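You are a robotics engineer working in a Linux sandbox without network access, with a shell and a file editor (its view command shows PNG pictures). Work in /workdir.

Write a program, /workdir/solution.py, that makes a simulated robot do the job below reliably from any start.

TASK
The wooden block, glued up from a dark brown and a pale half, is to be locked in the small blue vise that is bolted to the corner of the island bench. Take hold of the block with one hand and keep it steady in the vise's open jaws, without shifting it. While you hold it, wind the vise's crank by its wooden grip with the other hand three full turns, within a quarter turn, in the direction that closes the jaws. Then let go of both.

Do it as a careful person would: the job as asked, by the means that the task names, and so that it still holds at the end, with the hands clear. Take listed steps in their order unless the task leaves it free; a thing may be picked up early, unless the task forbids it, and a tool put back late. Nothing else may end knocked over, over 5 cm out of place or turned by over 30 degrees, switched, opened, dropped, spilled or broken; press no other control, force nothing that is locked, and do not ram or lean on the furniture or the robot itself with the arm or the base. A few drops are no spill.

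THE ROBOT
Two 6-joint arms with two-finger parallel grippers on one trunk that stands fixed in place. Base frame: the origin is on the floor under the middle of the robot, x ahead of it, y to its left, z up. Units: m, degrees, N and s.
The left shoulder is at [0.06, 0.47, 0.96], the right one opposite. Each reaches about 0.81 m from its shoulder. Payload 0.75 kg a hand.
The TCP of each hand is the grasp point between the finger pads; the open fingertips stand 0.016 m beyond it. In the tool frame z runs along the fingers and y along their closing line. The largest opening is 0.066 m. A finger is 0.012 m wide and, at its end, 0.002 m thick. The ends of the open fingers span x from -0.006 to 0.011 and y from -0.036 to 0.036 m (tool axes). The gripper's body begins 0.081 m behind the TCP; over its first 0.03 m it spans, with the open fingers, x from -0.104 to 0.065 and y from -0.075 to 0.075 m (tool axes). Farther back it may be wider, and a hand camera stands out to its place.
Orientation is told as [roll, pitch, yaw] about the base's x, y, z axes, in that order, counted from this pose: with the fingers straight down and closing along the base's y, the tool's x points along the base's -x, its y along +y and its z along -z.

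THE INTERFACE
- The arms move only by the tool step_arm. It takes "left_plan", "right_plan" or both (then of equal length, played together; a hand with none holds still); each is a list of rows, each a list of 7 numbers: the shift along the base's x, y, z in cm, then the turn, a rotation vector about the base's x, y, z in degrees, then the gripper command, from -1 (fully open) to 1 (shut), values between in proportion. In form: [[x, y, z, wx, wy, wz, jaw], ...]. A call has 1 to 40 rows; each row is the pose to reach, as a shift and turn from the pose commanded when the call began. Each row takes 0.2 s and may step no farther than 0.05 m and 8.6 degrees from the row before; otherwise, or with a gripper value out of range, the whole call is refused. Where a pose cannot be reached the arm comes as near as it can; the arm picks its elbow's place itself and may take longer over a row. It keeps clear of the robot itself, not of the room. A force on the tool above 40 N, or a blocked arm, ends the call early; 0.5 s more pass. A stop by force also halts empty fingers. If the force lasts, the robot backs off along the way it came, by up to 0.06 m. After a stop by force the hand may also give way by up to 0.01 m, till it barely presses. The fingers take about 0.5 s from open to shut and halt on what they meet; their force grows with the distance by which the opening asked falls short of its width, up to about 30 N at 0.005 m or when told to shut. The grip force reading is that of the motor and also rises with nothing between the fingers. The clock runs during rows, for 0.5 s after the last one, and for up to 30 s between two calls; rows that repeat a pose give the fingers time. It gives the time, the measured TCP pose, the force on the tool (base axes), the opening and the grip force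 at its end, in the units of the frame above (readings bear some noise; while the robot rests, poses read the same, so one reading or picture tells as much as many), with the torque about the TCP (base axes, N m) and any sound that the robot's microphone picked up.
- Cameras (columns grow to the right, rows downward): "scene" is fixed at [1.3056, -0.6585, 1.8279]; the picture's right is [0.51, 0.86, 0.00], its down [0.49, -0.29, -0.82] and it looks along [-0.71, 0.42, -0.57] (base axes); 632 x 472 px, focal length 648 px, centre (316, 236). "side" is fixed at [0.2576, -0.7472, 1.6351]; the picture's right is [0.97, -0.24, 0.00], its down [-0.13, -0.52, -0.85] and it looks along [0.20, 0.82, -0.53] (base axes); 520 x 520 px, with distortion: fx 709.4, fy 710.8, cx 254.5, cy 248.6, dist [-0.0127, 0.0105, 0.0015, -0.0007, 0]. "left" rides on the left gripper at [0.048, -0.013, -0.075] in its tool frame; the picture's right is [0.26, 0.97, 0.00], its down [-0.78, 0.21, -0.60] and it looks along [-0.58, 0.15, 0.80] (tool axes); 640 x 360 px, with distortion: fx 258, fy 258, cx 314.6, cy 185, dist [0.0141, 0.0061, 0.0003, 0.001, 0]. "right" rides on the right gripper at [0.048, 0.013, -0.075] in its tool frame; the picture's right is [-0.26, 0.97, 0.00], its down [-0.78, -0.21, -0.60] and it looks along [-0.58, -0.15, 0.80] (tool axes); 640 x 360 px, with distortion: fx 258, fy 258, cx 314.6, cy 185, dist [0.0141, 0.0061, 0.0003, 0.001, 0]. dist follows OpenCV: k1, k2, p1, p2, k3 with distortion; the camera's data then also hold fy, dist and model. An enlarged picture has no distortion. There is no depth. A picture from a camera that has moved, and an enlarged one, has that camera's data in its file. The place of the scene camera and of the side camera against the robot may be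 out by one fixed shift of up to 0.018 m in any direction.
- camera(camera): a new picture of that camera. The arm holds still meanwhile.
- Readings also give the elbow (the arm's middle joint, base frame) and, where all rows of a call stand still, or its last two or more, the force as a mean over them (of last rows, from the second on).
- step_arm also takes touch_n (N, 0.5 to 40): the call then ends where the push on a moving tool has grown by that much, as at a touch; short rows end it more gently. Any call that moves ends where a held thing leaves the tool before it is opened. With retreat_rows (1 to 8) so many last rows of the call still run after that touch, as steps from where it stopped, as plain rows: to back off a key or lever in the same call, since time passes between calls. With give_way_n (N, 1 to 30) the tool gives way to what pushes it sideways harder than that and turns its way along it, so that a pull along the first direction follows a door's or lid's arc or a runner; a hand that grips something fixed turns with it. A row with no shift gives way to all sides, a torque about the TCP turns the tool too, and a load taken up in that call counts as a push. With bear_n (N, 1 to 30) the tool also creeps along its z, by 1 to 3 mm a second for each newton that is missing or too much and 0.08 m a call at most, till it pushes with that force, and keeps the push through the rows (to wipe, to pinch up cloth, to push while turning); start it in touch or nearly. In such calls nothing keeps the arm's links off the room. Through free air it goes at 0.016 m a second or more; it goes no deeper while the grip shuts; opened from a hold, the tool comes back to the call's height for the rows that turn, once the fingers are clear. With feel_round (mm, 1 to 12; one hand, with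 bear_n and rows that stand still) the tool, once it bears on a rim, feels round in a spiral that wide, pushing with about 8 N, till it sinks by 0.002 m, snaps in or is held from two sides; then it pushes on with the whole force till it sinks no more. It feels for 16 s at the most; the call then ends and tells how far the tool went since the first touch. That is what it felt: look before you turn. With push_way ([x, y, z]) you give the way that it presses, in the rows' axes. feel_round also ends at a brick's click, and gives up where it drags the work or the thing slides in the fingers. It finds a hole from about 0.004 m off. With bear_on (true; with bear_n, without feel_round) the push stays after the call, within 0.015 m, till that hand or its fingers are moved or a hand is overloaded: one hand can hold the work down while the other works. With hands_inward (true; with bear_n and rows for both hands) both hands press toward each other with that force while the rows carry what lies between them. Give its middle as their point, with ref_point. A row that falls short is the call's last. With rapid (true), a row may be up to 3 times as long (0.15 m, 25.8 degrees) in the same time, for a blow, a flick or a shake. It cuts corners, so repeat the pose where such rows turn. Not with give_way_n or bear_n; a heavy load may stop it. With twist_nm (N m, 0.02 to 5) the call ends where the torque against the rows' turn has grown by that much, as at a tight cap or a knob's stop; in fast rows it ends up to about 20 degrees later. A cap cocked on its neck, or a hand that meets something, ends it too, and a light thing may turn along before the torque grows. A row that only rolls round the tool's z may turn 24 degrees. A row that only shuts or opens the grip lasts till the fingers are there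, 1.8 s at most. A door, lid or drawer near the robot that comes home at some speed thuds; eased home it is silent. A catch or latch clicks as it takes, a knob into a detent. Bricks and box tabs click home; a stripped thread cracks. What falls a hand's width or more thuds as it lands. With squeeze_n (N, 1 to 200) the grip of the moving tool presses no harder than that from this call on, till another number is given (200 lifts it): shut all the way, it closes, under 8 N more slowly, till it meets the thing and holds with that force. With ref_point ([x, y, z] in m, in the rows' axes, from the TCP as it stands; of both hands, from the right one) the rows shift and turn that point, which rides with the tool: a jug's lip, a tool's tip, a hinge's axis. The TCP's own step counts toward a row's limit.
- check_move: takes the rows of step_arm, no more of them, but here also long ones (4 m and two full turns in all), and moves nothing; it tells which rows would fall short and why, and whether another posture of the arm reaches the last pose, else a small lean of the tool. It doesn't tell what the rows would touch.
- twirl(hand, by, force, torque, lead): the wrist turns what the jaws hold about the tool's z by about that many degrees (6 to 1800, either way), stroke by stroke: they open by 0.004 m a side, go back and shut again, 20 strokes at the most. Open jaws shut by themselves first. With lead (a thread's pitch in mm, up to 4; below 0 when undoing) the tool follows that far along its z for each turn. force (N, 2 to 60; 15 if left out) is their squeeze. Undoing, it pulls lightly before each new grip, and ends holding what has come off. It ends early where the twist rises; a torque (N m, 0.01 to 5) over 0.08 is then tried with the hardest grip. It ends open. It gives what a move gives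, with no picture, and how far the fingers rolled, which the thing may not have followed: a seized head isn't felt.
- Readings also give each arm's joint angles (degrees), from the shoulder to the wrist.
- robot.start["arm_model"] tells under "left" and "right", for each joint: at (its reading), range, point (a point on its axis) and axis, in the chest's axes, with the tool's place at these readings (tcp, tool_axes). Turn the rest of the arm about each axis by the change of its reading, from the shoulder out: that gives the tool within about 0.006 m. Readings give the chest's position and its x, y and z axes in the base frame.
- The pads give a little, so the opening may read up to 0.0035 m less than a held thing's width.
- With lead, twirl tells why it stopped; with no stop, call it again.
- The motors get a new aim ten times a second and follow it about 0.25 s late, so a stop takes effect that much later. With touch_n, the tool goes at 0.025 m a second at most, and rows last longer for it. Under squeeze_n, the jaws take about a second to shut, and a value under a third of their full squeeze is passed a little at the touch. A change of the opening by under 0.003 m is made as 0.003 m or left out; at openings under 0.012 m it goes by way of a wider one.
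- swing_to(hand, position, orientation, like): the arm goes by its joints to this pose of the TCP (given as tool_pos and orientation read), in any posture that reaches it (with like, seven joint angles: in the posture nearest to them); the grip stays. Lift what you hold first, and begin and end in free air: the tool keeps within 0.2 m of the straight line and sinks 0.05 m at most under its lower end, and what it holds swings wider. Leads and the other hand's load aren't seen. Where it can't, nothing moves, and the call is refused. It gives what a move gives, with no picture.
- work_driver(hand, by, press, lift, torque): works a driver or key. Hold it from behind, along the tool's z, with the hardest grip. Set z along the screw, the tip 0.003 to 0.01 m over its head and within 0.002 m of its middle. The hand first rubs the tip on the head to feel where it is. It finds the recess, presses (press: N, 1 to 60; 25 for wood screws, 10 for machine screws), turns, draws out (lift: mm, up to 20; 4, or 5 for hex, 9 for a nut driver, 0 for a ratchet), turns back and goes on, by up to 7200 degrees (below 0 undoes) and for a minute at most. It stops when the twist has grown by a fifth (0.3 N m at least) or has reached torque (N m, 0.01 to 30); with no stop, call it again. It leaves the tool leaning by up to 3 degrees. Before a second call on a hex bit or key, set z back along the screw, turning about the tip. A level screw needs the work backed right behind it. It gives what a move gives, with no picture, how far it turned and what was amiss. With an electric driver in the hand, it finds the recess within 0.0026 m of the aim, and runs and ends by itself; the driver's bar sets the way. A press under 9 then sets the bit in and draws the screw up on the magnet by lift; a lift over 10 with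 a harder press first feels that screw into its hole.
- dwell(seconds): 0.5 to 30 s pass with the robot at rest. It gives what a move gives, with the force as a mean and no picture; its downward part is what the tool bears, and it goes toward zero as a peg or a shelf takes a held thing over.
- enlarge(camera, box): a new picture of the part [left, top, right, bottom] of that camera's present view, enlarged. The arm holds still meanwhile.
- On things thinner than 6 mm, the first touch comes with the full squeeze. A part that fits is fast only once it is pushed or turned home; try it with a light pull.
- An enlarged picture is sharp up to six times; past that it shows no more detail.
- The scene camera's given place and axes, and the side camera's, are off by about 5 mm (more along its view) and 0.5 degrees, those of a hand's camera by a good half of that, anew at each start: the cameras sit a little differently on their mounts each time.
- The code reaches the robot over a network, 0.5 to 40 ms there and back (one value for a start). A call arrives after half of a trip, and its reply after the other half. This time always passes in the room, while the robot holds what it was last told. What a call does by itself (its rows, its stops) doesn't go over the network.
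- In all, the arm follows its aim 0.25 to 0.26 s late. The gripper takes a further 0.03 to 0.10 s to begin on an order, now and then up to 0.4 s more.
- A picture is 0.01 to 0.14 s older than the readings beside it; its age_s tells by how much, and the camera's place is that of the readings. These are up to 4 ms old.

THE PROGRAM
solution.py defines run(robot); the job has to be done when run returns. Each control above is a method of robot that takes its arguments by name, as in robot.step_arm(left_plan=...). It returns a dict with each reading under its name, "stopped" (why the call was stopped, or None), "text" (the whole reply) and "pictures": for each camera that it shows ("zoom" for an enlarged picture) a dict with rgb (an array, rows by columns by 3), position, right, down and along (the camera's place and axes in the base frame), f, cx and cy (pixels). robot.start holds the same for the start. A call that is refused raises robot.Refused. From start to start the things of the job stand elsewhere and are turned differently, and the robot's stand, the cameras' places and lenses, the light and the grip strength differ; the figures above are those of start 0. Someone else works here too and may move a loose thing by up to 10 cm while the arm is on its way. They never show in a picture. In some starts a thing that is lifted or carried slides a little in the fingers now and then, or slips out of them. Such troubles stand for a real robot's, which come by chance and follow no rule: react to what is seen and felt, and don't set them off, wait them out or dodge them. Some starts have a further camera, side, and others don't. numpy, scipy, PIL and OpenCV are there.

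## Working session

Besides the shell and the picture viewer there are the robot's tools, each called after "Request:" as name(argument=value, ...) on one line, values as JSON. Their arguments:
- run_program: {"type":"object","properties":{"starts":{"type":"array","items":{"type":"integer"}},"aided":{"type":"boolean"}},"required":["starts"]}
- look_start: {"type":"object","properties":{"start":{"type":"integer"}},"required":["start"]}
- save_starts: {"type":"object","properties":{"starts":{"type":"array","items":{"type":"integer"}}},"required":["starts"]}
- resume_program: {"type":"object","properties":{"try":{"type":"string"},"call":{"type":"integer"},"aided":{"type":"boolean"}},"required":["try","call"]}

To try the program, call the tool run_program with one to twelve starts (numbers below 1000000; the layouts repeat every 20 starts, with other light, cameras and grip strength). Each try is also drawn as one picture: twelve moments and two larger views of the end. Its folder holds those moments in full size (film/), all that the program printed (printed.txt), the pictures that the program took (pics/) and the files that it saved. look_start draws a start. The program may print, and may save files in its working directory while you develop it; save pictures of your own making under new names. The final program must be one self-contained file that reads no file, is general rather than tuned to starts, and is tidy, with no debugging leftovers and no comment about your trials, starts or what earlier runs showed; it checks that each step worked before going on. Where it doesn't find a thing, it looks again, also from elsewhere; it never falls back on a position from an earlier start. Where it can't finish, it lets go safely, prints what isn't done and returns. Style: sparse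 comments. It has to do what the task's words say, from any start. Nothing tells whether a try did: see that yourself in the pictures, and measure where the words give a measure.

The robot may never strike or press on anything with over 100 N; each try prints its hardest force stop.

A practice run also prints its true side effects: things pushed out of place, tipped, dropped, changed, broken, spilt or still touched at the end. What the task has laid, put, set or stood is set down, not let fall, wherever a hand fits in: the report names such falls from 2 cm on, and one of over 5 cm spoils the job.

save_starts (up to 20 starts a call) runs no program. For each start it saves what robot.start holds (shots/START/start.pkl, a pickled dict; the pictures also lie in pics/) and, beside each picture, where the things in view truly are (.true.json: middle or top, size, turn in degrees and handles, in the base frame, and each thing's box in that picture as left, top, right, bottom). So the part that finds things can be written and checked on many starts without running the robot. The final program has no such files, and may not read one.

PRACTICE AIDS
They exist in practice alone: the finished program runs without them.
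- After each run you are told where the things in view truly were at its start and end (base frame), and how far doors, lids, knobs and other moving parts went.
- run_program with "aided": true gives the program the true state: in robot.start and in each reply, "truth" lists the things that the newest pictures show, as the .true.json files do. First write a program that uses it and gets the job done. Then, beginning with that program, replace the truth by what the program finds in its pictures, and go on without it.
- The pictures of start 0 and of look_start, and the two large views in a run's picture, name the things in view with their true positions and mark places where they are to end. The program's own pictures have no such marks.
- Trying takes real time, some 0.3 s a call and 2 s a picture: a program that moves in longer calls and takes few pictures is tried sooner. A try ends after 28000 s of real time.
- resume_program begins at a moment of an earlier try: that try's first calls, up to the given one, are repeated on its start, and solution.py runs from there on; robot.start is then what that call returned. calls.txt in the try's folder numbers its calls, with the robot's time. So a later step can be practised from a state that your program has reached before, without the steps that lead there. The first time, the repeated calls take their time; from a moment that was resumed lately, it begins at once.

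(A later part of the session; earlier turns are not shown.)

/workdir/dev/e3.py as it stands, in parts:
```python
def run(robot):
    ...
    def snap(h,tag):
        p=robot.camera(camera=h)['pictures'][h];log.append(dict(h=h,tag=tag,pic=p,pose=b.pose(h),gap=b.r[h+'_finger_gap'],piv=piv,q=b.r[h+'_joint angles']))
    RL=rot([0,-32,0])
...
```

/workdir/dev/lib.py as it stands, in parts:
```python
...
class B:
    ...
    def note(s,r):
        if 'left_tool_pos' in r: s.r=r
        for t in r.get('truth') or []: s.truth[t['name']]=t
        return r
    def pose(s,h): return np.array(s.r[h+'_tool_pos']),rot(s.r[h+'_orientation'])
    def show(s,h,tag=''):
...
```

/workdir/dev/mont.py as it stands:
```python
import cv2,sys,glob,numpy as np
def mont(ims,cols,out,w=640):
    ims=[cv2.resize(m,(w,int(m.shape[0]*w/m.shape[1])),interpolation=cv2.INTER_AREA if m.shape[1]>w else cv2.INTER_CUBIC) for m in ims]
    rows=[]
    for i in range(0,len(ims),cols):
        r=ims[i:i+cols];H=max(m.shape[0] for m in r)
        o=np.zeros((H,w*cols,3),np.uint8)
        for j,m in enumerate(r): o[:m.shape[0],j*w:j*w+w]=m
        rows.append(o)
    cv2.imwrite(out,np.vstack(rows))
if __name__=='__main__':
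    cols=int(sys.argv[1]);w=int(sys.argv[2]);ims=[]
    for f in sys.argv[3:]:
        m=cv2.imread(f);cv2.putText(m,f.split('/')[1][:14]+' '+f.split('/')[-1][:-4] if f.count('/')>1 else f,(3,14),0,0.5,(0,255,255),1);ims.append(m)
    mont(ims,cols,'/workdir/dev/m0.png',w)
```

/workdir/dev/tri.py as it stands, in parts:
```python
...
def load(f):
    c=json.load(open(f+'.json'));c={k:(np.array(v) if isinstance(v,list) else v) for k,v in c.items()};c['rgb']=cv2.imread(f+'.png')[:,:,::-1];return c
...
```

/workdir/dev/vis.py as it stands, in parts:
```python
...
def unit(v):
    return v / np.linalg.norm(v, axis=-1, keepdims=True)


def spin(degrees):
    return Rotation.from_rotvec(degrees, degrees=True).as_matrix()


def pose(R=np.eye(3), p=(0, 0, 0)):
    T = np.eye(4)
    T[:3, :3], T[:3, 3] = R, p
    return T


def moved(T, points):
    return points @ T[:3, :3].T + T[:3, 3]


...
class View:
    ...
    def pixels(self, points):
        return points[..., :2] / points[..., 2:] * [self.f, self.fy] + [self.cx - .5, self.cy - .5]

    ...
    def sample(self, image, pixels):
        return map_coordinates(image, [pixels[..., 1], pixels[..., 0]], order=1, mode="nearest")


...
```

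Request:
run_program(starts=[0,4,8,17], aided=true)

```text
start 0: the program ran to its end; ended at 24 s after 21 calls; force stops 0; side effects: none; picture: runs/005_start0/film.png
truly, at the start (base frame, m): glued block middle [0.59, 0.141, 0.935], turned 0.0 degrees; vise crank middle [0.59, -0.025, 0.922], turned to 0.0 degrees (shut 0.0, open 1800.0); pouring medium pump middle [0.565, 0.38, 1.025], slid to -0.0 (shut 0.0, open 0.013); pouring medium jar middle [0.55, 0.38, 0.921], turned 90.0 degrees; resin lamp plug middle [0.542, 0.64, 0.935], turned 90.0 degrees; resin lamp cord middle [0.599, 0.614, 0.863]
truly, at the end (base frame, m): glued block middle [0.59, 0.141, 0.935], turned 0.0 degrees; vise crank middle [0.59, -0.025, 0.922], turned to 0.0 degrees (shut 0.0, open 1800.0); vise jaw middle [0.59, 0.066, 0.917], slid to 0.0 (shut -0.001, open 0.041); pouring medium pump middle [0.565, 0.38, 1.025], slid to -0.0 (shut 0.0, open 0.013); pouring medium jar middle [0.55, 0.38, 0.921], turned 90.0 degrees; badge press lever middle [0.852, 0.246, 1.143], turned to -0.0 degrees (shut 0.0, open 80.0); badge press ram middle [0.89, 0.21, 0.946], slid to -0.0 (shut -0.001, open 0.036); badge press die tray middle [0.907, 0.21, 0.876], slid to 0.0 (shut 0.0, open 0.085)
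truly, parts that move: vise crank turns from 0 (shut) to 1800 (open) degrees: 0 at the start, 0 to 0 on the way, 0 at the end; pouring medium pump slides from 0 (shut) to 13 (open) mm: -0 at the start, -0 to -0 on the way, -0 at the end; vise jaw slides from -1 (shut) to 41 (open) mm: 0 at the start, 0 to 0 on the way, 0 at the end; badge press lever turns from 0 (shut) to 80 (open) degrees: -0 at the start, -0 to -0 on the way, -0 at the end; badge press ram slides from -1 (shut) to 36 (open) mm: -0 at the start, -0 to -0 on the way, -0 at the end; badge press die tray slides from 0 (shut) to 85 (open) mm: 0 at the start, 0 to 0 on the way, 0 at the end

start 4: the program ran to its end; ended at 26 s after 21 calls; force stops 0; side effects: none; picture: runs/005_start4/film.png
truly, at the start (base frame, m): glued block middle [0.54, 0.141, 0.935], turned 0.0 degrees; vise crank middle [0.54, -0.025, 0.922], turned to 0.0 degrees (shut 0.0, open 1800.0); resin lamp plug middle [0.492, 0.64, 0.935], turned 90.0 degrees; pouring medium pump middle [0.515, 0.38, 1.025], slid to -0.0 (shut 0.0, open 0.013); vise jaw middle [0.54, 0.066, 0.917], slid to 0.0 (shut -0.001, open 0.041); resin lamp cord middle [0.549, 0.614, 0.863]
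truly, at the end (base frame, m): glued block middle [0.54, 0.141, 0.935], turned 0.0 degrees; vise crank middle [0.54, -0.025, 0.922], turned to 0.0 degrees (shut 0.0, open 1800.0); vise jaw middle [0.54, 0.066, 0.917], slid to 0.0 (shut -0.001, open 0.041); pouring medium pump middle [0.515, 0.38, 1.025], slid to -0.0 (shut 0.0, open 0.013); pouring medium jar middle [0.5, 0.38, 0.921], turned 90.0 degrees; badge press ram middle [0.84, 0.21, 0.946], slid to -0.0 (shut -0.001, open 0.036); badge press lever middle [0.802, 0.246, 1.143], turned to -0.0 degrees (shut 0.0, open 80.0); badge blank middle [0.749, 0.334, 0.852], turned 89.0 degrees; badge press die tray middle [0.857, 0.21, 0.876], slid to 0.0 (shut 0.0, open 0.085); badge blank middle [0.829, 0.336, 0.852], turned 88.0 degrees
truly, parts that move: vise crank turns from 0 (shut) to 1800 (open) degrees: 0 at the start, 0 to 0 on the way, 0 at the end; pouring medium pump slides from 0 (shut) to 13 (open) mm: -0 at the start, -0 to -0 on the way, -0 at the end; vise jaw slides from -1 (shut) to 41 (open) mm: 0 at the start, 0 to 0 on the way, 0 at the end; badge press lever turns from 0 (shut) to 80 (open) degrees: -0 at the start, -0 to -0 on the way, -0 at the end; badge press ram slides from -1 (shut) to 36 (open) mm: -0 at the start, -0 to -0 on the way, -0 at the end; badge press die tray slides from 0 (shut) to 85 (open) mm: 0 at the start, 0 to 0 on the way, 0 at the end

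start 8: the program ran to its end; ended at 24 s after 21 calls; force stops 0; side effects: none; picture: runs/005_start8/film.png
truly, at the start (base frame, m): glued block middle [0.54, 0.141, 0.935], turned 0.0 degrees; vise crank middle [0.54, -0.025, 0.922], turned to 0.0 degrees (shut 0.0, open 1800.0); vise jaw middle [0.54, 0.066, 0.917], slid to 0.0 (shut -0.001, open 0.041); pouring medium pump middle [0.515, 0.38, 1.025], slid to -0.0 (shut 0.0, open 0.013); pouring medium jar middle [0.5, 0.38, 0.921], turned 90.0 degrees
truly, at the end (base frame, m): glued block middle [0.54, 0.141, 0.935], turned 0.0 degrees; vise crank middle [0.54, -0.025, 0.922], turned to 0.0 degrees (shut 0.0, open 1800.0); vise jaw middle [0.54, 0.066, 0.917], slid to 0.0 (shut -0.001, open 0.041); pouring medium pump middle [0.515, 0.38, 1.025], slid to -0.0 (shut 0.0, open 0.013); pouring medium jar middle [0.5, 0.38, 0.921], turned 90.0 degrees; badge press ram middle [0.84, 0.21, 0.946], slid to -0.0 (shut -0.001, open 0.036); badge press lever middle [0.802, 0.246, 1.143], turned to -0.0 degrees (shut 0.0, open 80.0); badge press die tray middle [0.857, 0.21, 0.876], slid to 0.0 (shut 0.0, open 0.085)
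truly, parts that move: vise crank turns from 0 (shut) to 1800 (open) degrees: 0 at the start, 0 to 0 on the way, 0 at the end; vise jaw slides from -1 (shut) to 41 (open) mm: 0 at the start, 0 to 0 on the way, 0 at the end; pouring medium pump slides from 0 (shut) to 13 (open) mm: -0 at the start, -0 to -0 on the way, -0 at the end; badge press lever turns from 0 (shut) to 80 (open) degrees: -0 at the start, -0 to -0 on the way, -0 at the end; badge press ram slides from -1 (shut) to 36 (open) mm: -0 at the start, -0 to -0 on the way, -0 at the end; badge press die tray slides from 0 (shut) to 85 (open) mm: 0 at the start, 0 to 0 on the way, 0 at the end

start 17: the program ran to its end; ended at 22 s after 21 calls; force stops 0; side effects: none; picture: runs/005_start17/film.png
truly, at the start (base frame, m): glued block middle [0.54, 0.191, 0.935], turned 0.0 degrees; vise crank middle [0.54, 0.025, 0.922], turned to 0.0 degrees (shut 0.0, open 1800.0); pouring medium pump middle [0.515, 0.43, 1.025], slid to -0.0 (shut 0.0, open 0.013); vise jaw middle [0.54, 0.116, 0.917], slid to 0.0 (shut -0.001, open 0.041); pouring medium jar middle [0.5, 0.43, 0.921], turned 90.0 degrees
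truly, at the end (base frame, m): glued block middle [0.54, 0.191, 0.935], turned 0.0 degrees; vise crank middle [0.54, 0.025, 0.922], turned to 0.0 degrees (shut 0.0, open 1800.0); vise jaw middle [0.54, 0.116, 0.917], slid to 0.0 (shut -0.001, open 0.041); pouring medium pump middle [0.515, 0.43, 1.025], slid to -0.0 (shut 0.0, open 0.013); pouring medium jar middle [0.5, 0.43, 0.921], turned 90.0 degrees; badge press ram middle [0.84, 0.26, 0.946], slid to -0.0 (shut -0.001, open 0.036); badge press lever middle [0.802, 0.296, 1.143], turned to -0.0 degrees (shut 0.0, open 80.0); badge press die tray middle [0.857, 0.26, 0.876], slid to 0.0 (shut 0.0, open 0.085)
truly, parts that move: vise crank turns from 0 (shut) to 1800 (open) degrees: 0 at the start, 0 to 0 on the way, 0 at the end; pouring medium pump slides from 0 (shut) to 13 (open) mm: -0 at the start, -0 to -0 on the way, -0 at the end; vise jaw slides from -1 (shut) to 41 (open) mm: 0 at the start, 0 to 0 on the way, 0 at the end; badge press lever turns from 0 (shut) to 80 (open) degrees: -0 at the start, -0 to -0 on the way, -0 at the end; badge press ram slides from -1 (shut) to 36 (open) mm: -0 at the start, -0 to -0 on the way, -0 at the end; badge press die tray slides from 0 (shut) to 85 (open) mm: 0 at the start, 0 to 0 on the way, 0 at the end
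```

```bash
cd /workdir; python3 dev/mont.py 3 620 runs/005_start0/pics/0{0[1-9],[12]?}_{left,right}.png 2>/dev/null || (ls runs/005_start0/pics; python3 dev/mont.py 3 620 $(ls runs/005_start0/pics/*.png | grep -v 000_))
```

```text
000_left.json
000_left.png
000_right.json
000_right.png
000_scene.json
000_scene.png
000_side.json
000_side.png
004_left.json
004_left.png
006_left.json
006_left.png
008_left.json
008_left.png
010_left.json
010_left.png
013_left.json
013_left.png
017_right.json
017_right.png
019_right.json
019_right.png
021_right.json
021_right.png
023_right.json
023_right.png
```

View /workdir/dev/m0.png

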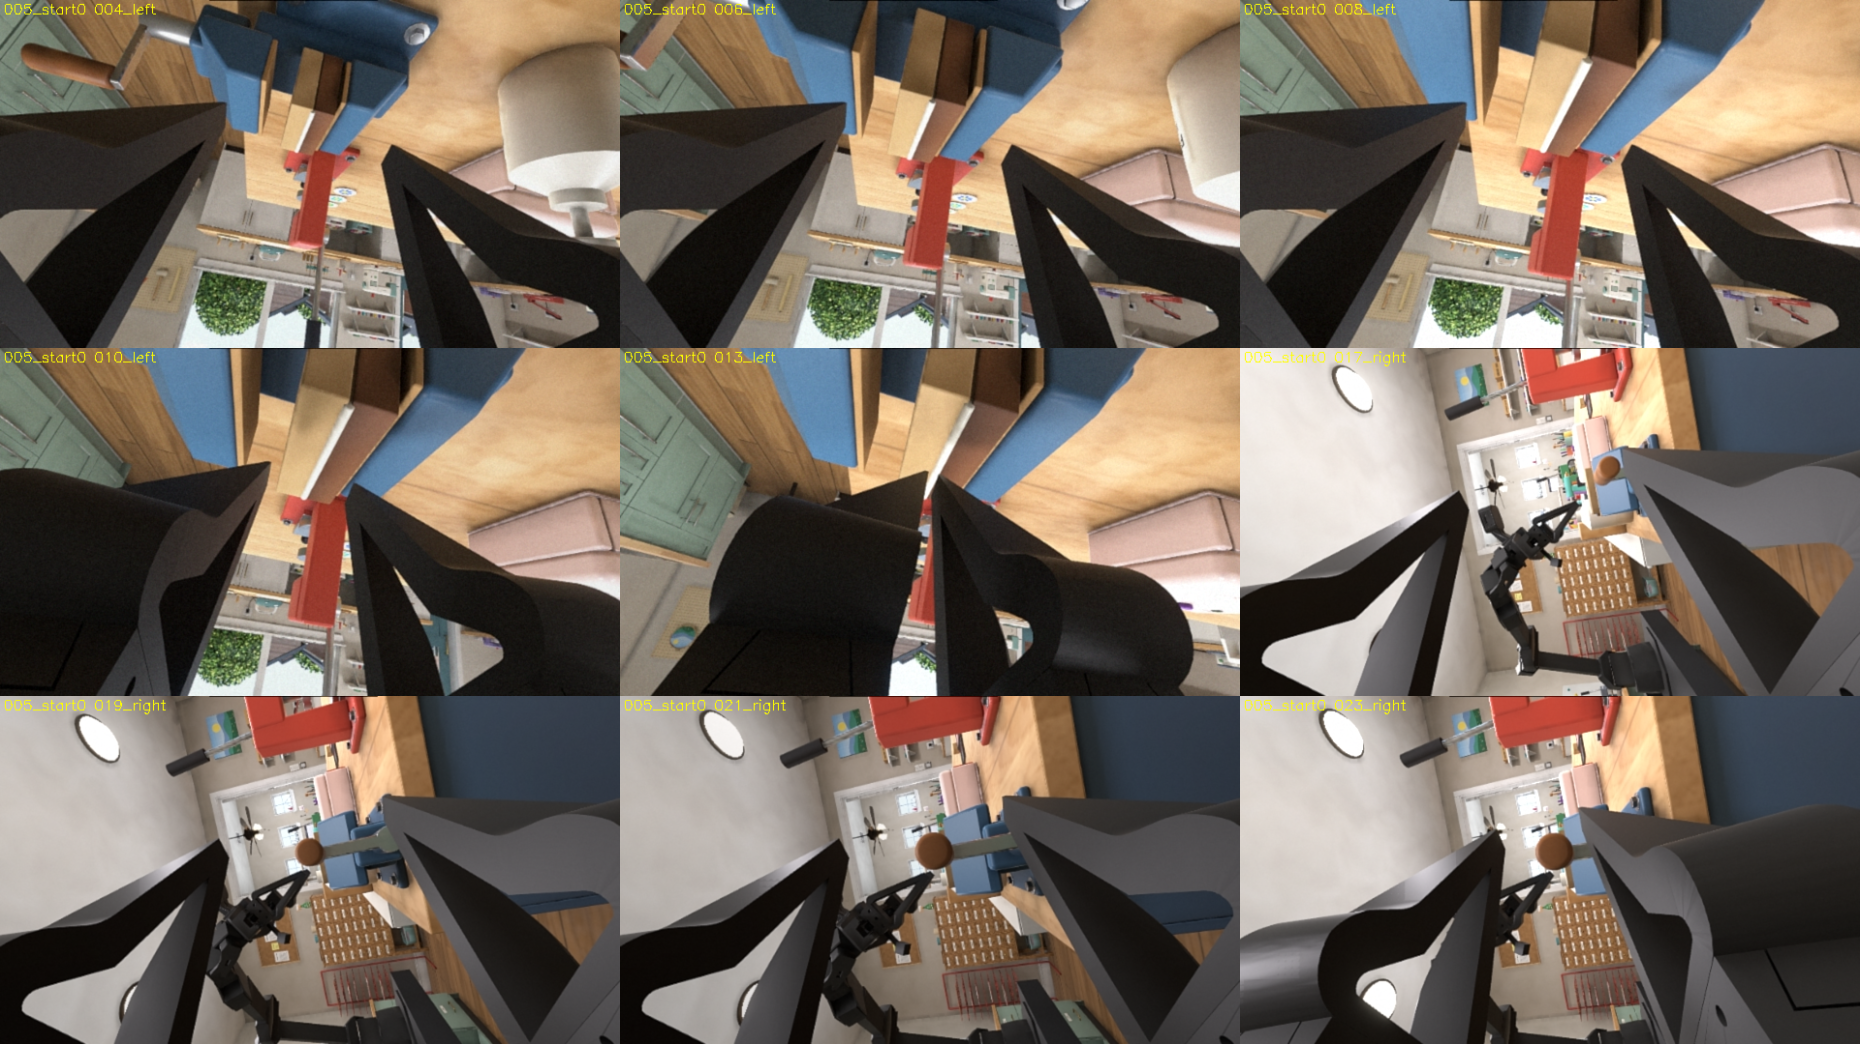

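```bash
cd /workdir; cat > dev/fitfinger.py <<'E'
import sys,glob,json,pickle;sys.path.insert(0,'dev')
from vis import *
from scipy.optimize import least_squares
from scipy.sparse import lil_matrix
np.set_printoptions(precision=2,suppress=True,linewidth=170)
R0=np.diag([-1.,1,-1])
def rot(o): return Rotation.from_euler('xyz',o,degrees=True).as_matrix()@R0
data=[]
for s in range(20):
    d=pickle.load(open(f'shots/{s}/start.pkl','rb'))
    for h in('left','right'): data.append(((s,h),View(d['pictures'][h]),pose(rot(d[h+'_orientation']),d[h+'_tool_pos']),d[h+'_finger_gap']))
for f in glob.glob('runs/005_*/log.pkl'):
    s=int(f.split('start')[1].split('/')[0])
    for l in pickle.load(open(f,'rb')):
        if l['gap']>.02: data.append(((s,l['h']),View(l['pic']),pose(l['pose'][1],l['pose'][0]),l['gap']))
mount={}
for h in('left','right'):
    M=np.array([np.linalg.inv(T)@v.place for k,v,T,g in data if k[1]==h]);print(h,M[:,:3,3].mean(0)*1000,M[:,:3,3].std(0)*1000,Rotation.from_matrix(M[:,:3,:3]).mean().as_matrix().T.round(4).tolist(),sorted(set(round(g,4) for k,v,T,g in data)))
    mount[h]=pose(Rotation.from_matrix(M[:,:3,:3]).mean().as_matrix(),M[:,:3,3].mean(0))
F=dict(xa=-6,xb=6,t=2,xc=-18,xd=18,T=14,zt=16,y0=0,y1=0,xe=18,xf=-18)
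def model(d,gap):
    out=[]
    for s in(-1,1):
        g=gap*500
        c=[(x,s*(g+y),d['zt']) for x in(d['xa'],d['xb']) for y in(d['y0'],d['t'])]+[(d['xc'],s*(g+d['y1']),-24),(d['xd'],s*(g+d['y1']),-24),(d['xf'],s*(g+d['T']),-24),(d['xe'],s*(g+d['T']),-24)]
        out.append(np.array(c,float)/1000)
    return out
E_=[(0,2),(1,3),(0,1),(2,3),(0,4),(2,5),(1,6),(3,7)]
def step(T,x): return pose(spin(x[3:]),x[:3]/1000)@T
def sil(v,C,cs):
    out=[]
    for fi,c in enumerate(cs):
        uv=v.pixels(moved(C,c));hull=ConvexHull(uv);cen=uv.mean(0)
        for a,b in hull.simplices:
            if a>3 and b>3: continue
            L=np.linalg.norm(uv[a]-uv[b]);n=int(L/3)
            if n<1: continue
            for t in (np.arange(n)+.5)/n: out.append((fi,a,b,t))
    return np.array(out)
def pts(v,C,cs,S):
    cs=np.array(cs);fi,a,b=S[:,:3].T.astype(int);t=S[:,3:]
    return v.pixels(moved(C,cs[fi,a]*(1-t)+cs[fi,b]*t)),v.pixels(moved(C,cs[fi,a])),v.pixels(moved(C,cs[fi,b])),v.pixels(moved(C,cs.mean(1)[fi]))
def meas(v,C,cs,R):
    S=sil(v,C,cs);uv,a,b,c=pts(v,C,cs,S);t=unit(b-a);n=np.c_[t[:,1],-t[:,0]];n*=np.sign(((uv-c)*n).sum(1))[:,None]
    s=np.arange(-R-1,R+1.01,.5);p=uv[:,None]+n[:,None]*s[None,:,None]
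    c=np.stack([v.sample(v.rgb[...,k],p) for k in range(3)],-1);G=(c[:,2:]-c[:,:-2]).mean(2)/(c[:,:-2].mean(2)+40)*1;G2=(c[:,2:]-c[:,:-2]).mean(2);s=s[1:-1]
    k=(G2*np.exp(-.5*(s/R)**2)*(c[:,:-2].mean(2)<130)).argmax(1);ok=(k>0)&(k<len(s)-1);k=np.clip(k,1,len(s)-2);i=np.arange(len(k));G=G2
    a,b,c=G[i,k-1],G[i,k],G[i,k+1];ok&=(b>=a)&(b>=c)&(b>6)&(uv>5).all(1)&(uv<v.size-6).all(1)
    d=s[k]+.25*(a-c)/np.minimum(a-2*b+c,-1e-9)
    return S[ok],(uv+n*d[:,None])[ok],n[ok]
keys=list(F);ids=sorted(set(k for k,*_ in data));X={k:np.zeros(6) for k in ids};sig=np.array([2,2,2,.25,.25,.25])
def cam(k,x): return step(np.linalg.inv(mount[k[1]]),x)
for R in (25,20,16,12,10,8,6,4,3,3,2,2):
    N=len(keys)+6*len(ids);A=[];b=[]
    for k,v,T,g in data:
        C=cam(k,X[k]);cs=model(F,g);S,tg,n=meas(v,C,cs,R);u0=pts(v,C,cs,S)[0];J=np.zeros((len(S),N));o=len(keys)+6*ids.index(k)
        for j,q in enumerate(keys): J[:,j]=((pts(v,C,model({**F,q:F[q]+.01},g),S)[0]-u0)*n).sum(1)*100
        for j in range(6): J[:,o+j]=((pts(v,cam(k,X[k]+np.eye(6)[j]*.01),cs,S)[0]-u0)*n).sum(1)*100
        A.append(J);b.append(((tg-u0)*n).sum(1))
    A=np.vstack(A);b=np.concatenate(b);x=np.zeros(N)
    P=np.r_[[.05]*len(keys),np.tile(1/sig**2,len(ids))]*10;x0=np.r_[np.zeros(len(keys)),np.concatenate([X[k] for k in ids])];P[:len(keys)]=5
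    for it in range(5):
        w=1/(1+((b-A@x)/(R*.25))**2);x=np.linalg.solve(A.T@(A*w[:,None])+np.diag(P),A.T@(w*b)-P*x0)
    for j,q in enumerate(keys): F[q]=round(float(F[q]+x[j]),2)
    for i,k in enumerate(ids): X[k]=X[k]+x[len(keys)+6*i:][:6]
    print(R,np.median(abs(b-A@x)).round(2),len(b),F)
Z=np.array(list(X.values()));print(Z.mean(0),Z.std(0))
ims=[]
for i in (0,3,41,46):
    k,v,T,g=data[i];C=cam(k,X[k]);cs=model(F,g);uv=pts(v,C,cs,sil(v,C,cs))[0]
    im=cv2.resize((np.sqrt(v.rgb/255)*255).astype(np.uint8)[:,:,::-1],None,fx=3,fy=3,interpolation=cv2.INTER_CUBIC)
    for u in uv: cv2.circle(im,tuple(np.round(((u+.5)*3-.5)*16).astype(int)),20,(0,255,0),-1,cv2.LINE_AA,4)
    ims.append(im[200:900,300:1620])
from mont import mont
mont(ims,2,'dev/m0.png',900)
E
time python3 dev/fitfinger.py
```

```text
left [ 48.32 -12.73 -74.24] [0.25 0.23 0.22] [[0.2556, 0.9668, -0.0003], [-0.7756, 0.2049, -0.597], [-0.5771, 0.1528, 0.8022]] [0.0329, 0.033, 0.0331, 0.0659, 0.066, 0.0661]
right [ 48.03  12.61 -75.2 ] [0.76 0.63 0.4 ] [[-0.2561, 0.9667, 0.0003], [-0.7757, -0.2053, -0.5967], [-0.5768, -0.153, 0.8025]] [0.0329, 0.033, 0.0331, 0.0659, 0.066, 0.0661]
25 0.49 10554 {'xa': -2.67, 'xb': 6.98, 't': 4.97, 'xc': -16.59, 'xd': 18.0, 'T': 18.59, 'zt': 16.31, 'y0': 0.6, 'y1': 4.18, 'xe': 16.47, 'xf': -18.0}
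20 0.31 11662 {'xa': -2.1, 'xb': 7.64, 't': 2.98, 'xc': -16.32, 'xd': 18.0, 'T': 19.06, 'zt': 16.01, 'y0': 0.21, 'y1': 4.24, 'xe': 16.21, 'xf': -18.0}
16 0.26 11830 {'xa': -1.87, 'xb': 7.97, 't': 2.3, 'xc': -16.06, 'xd': 18.0, 'T': 19.19, 'zt': 15.74, 'y0': 0.13, 'y1': 4.11, 'xe': 16.16, 'xf': -18.0}
12 0.2 11622 {'xa': -1.82, 'xb': 8.09, 't': 2.13, 'xc': -15.72, 'xd': 18.0, 'T': 19.26, 'zt': 15.59, 'y0': 0.12, 'y1': 3.92, 'xe': 16.14, 'xf': -18.0}
10 0.16 11400 {'xa': -1.73, 'xb': 8.18, 't': 2.07, 'xc': -15.52, 'xd': 18.0, 'T': 19.2, 'zt': 15.39, 'y0': 0.06, 'y1': 3.81, 'xe': 16.16, 'xf': -18.0}
8 0.14 11225 {'xa': -1.62, 'xb': 8.27, 't': 1.98, 'xc': -15.36, 'xd': 18.0, 'T': 19.14, 'zt': 15.21, 'y0': 0.0, 'y1': 3.74, 'xe': 16.17, 'xf': -18.0}
6 0.13 10988 {'xa': -1.54, 'xb': 8.35, 't': 1.92, 'xc': -15.26, 'xd': 18.0, 'T': 19.17, 'zt': 15.06, 'y0': -0.04, 'y1': 3.68, 'xe': 16.15, 'xf': -18.0}
4 0.12 10687 {'xa': -1.49, 'xb': 8.38, 't': 1.92, 'xc': -15.22, 'xd': 18.0, 'T': 19.23, 'zt': 14.96, 'y0': -0.06, 'y1': 3.67, 'xe': 16.13, 'xf': -18.0}
3 0.12 10337 {'xa': -1.46, 'xb': 8.41, 't': 1.9, 'xc': -15.17, 'xd': 18.0, 'T': 19.25, 'zt': 14.9, 'y0': -0.07, 'y1': 3.66, 'xe': 16.12, 'xf': -18.0}
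3 0.12 10257 {'xa': -1.43, 'xb': 8.43, 't': 1.92, 'xc': -15.12, 'xd': 18.0, 'T': 19.24, 'zt': 14.82, 'y0': -0.07, 'y1': 3.65, 'xe': 16.13, 'xf': -18.0}
2 0.12 9509 {'xa': -1.41, 'xb': 8.45, 't': 1.91, 'xc': -15.07, 'xd': 18.0, 'T': 19.16, 'zt': 14.76, 'y0': -0.06, 'y1': 3.65, 'xe': 16.15, 'xf': -18.0}
2 0.11 9327 {'xa': -1.34, 'xb': 8.49, 't': 1.99, 'xc': -14.97, 'xd': 18.0, 'T': 19.1, 'zt': 14.6, 'y0': -0.07, 'y1': 3.64, 'xe': 16.17, 'xf': -18.0}
[ 0.29 -0.01 -0.02 -0.    0.01 -0.01] [1.85 1.76 2.08 0.05 0.05 0.11]
real	0m4.642s
user	0m6.563s
sys	0m0.413s
```

View /workdir/dev/m0.png

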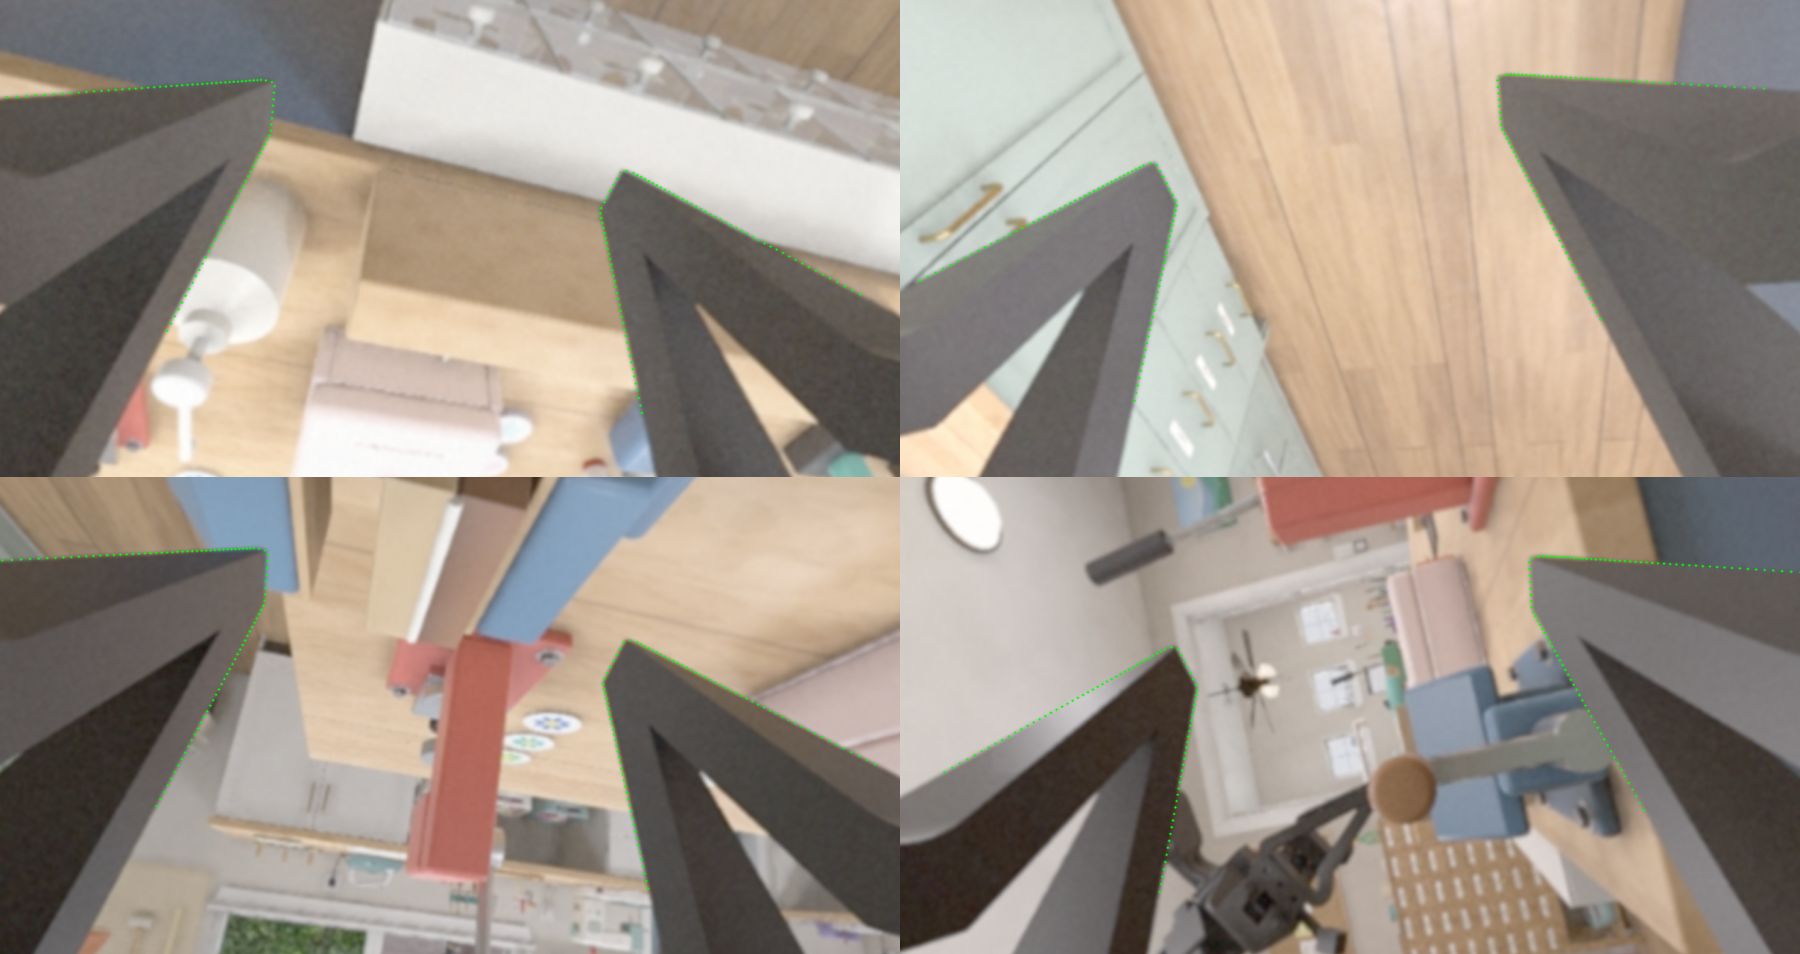

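```bash
cd /workdir; sed -i "s/for R in (25,20,16,12,10,8,6,4,3,3,2,2):/for R in (25,20,16,12,10,8,6,4,3,3,2,2,2,2,2,2,2,2,2,2,2,2,2,2):/; s/P\[:len(keys)\]=5/P[:len(keys)]=5 if R>3 else .2/; s/l\['gap'\]>.02/l['gap']>.004/" dev/fitfinger.py
sed -i "s/^F=dict/for h,s in(('left',-1),('right',1)): mount[h]=pose(Rotation.from_matrix(np.array([[-s*.2558,.9668,0],[-.7756,-s*.2051,-.5969],[-.577,-s*.1529,.8023]]).T).as_matrix(),[.048,s*.0127,-.0747])\nF=dict/" dev/fitfinger.py; python3 dev/fitfinger.py | tail -4
```

```text
2 0.11 9371 {'xa': -1.49, 'xb': 8.34, 't': 1.95, 'xc': -15.11, 'xd': 9.59, 'T': 18.99, 'zt': 14.59, 'y0': -0.08, 'y1': 3.63, 'xe': 16.04, 'xf': -18.0}
2 0.11 9324 {'xa': -1.49, 'xb': 8.38, 't': 1.85, 'xc': -15.11, 'xd': 9.55, 'T': 19.01, 'zt': 14.59, 'y0': -0.07, 'y1': 3.63, 'xe': 16.04, 'xf': -18.0}
2 0.11 9338 {'xa': -1.48, 'xb': 8.34, 't': 1.96, 'xc': -15.11, 'xd': 9.57, 'T': 18.98, 'zt': 14.58, 'y0': -0.08, 'y1': 3.63, 'xe': 16.05, 'xf': -18.0}
[ 0.29 -0.02 -0.02 -0.    0.01 -0.01] [1.73 1.76 1.95 0.05 0.05 0.1 ]
```

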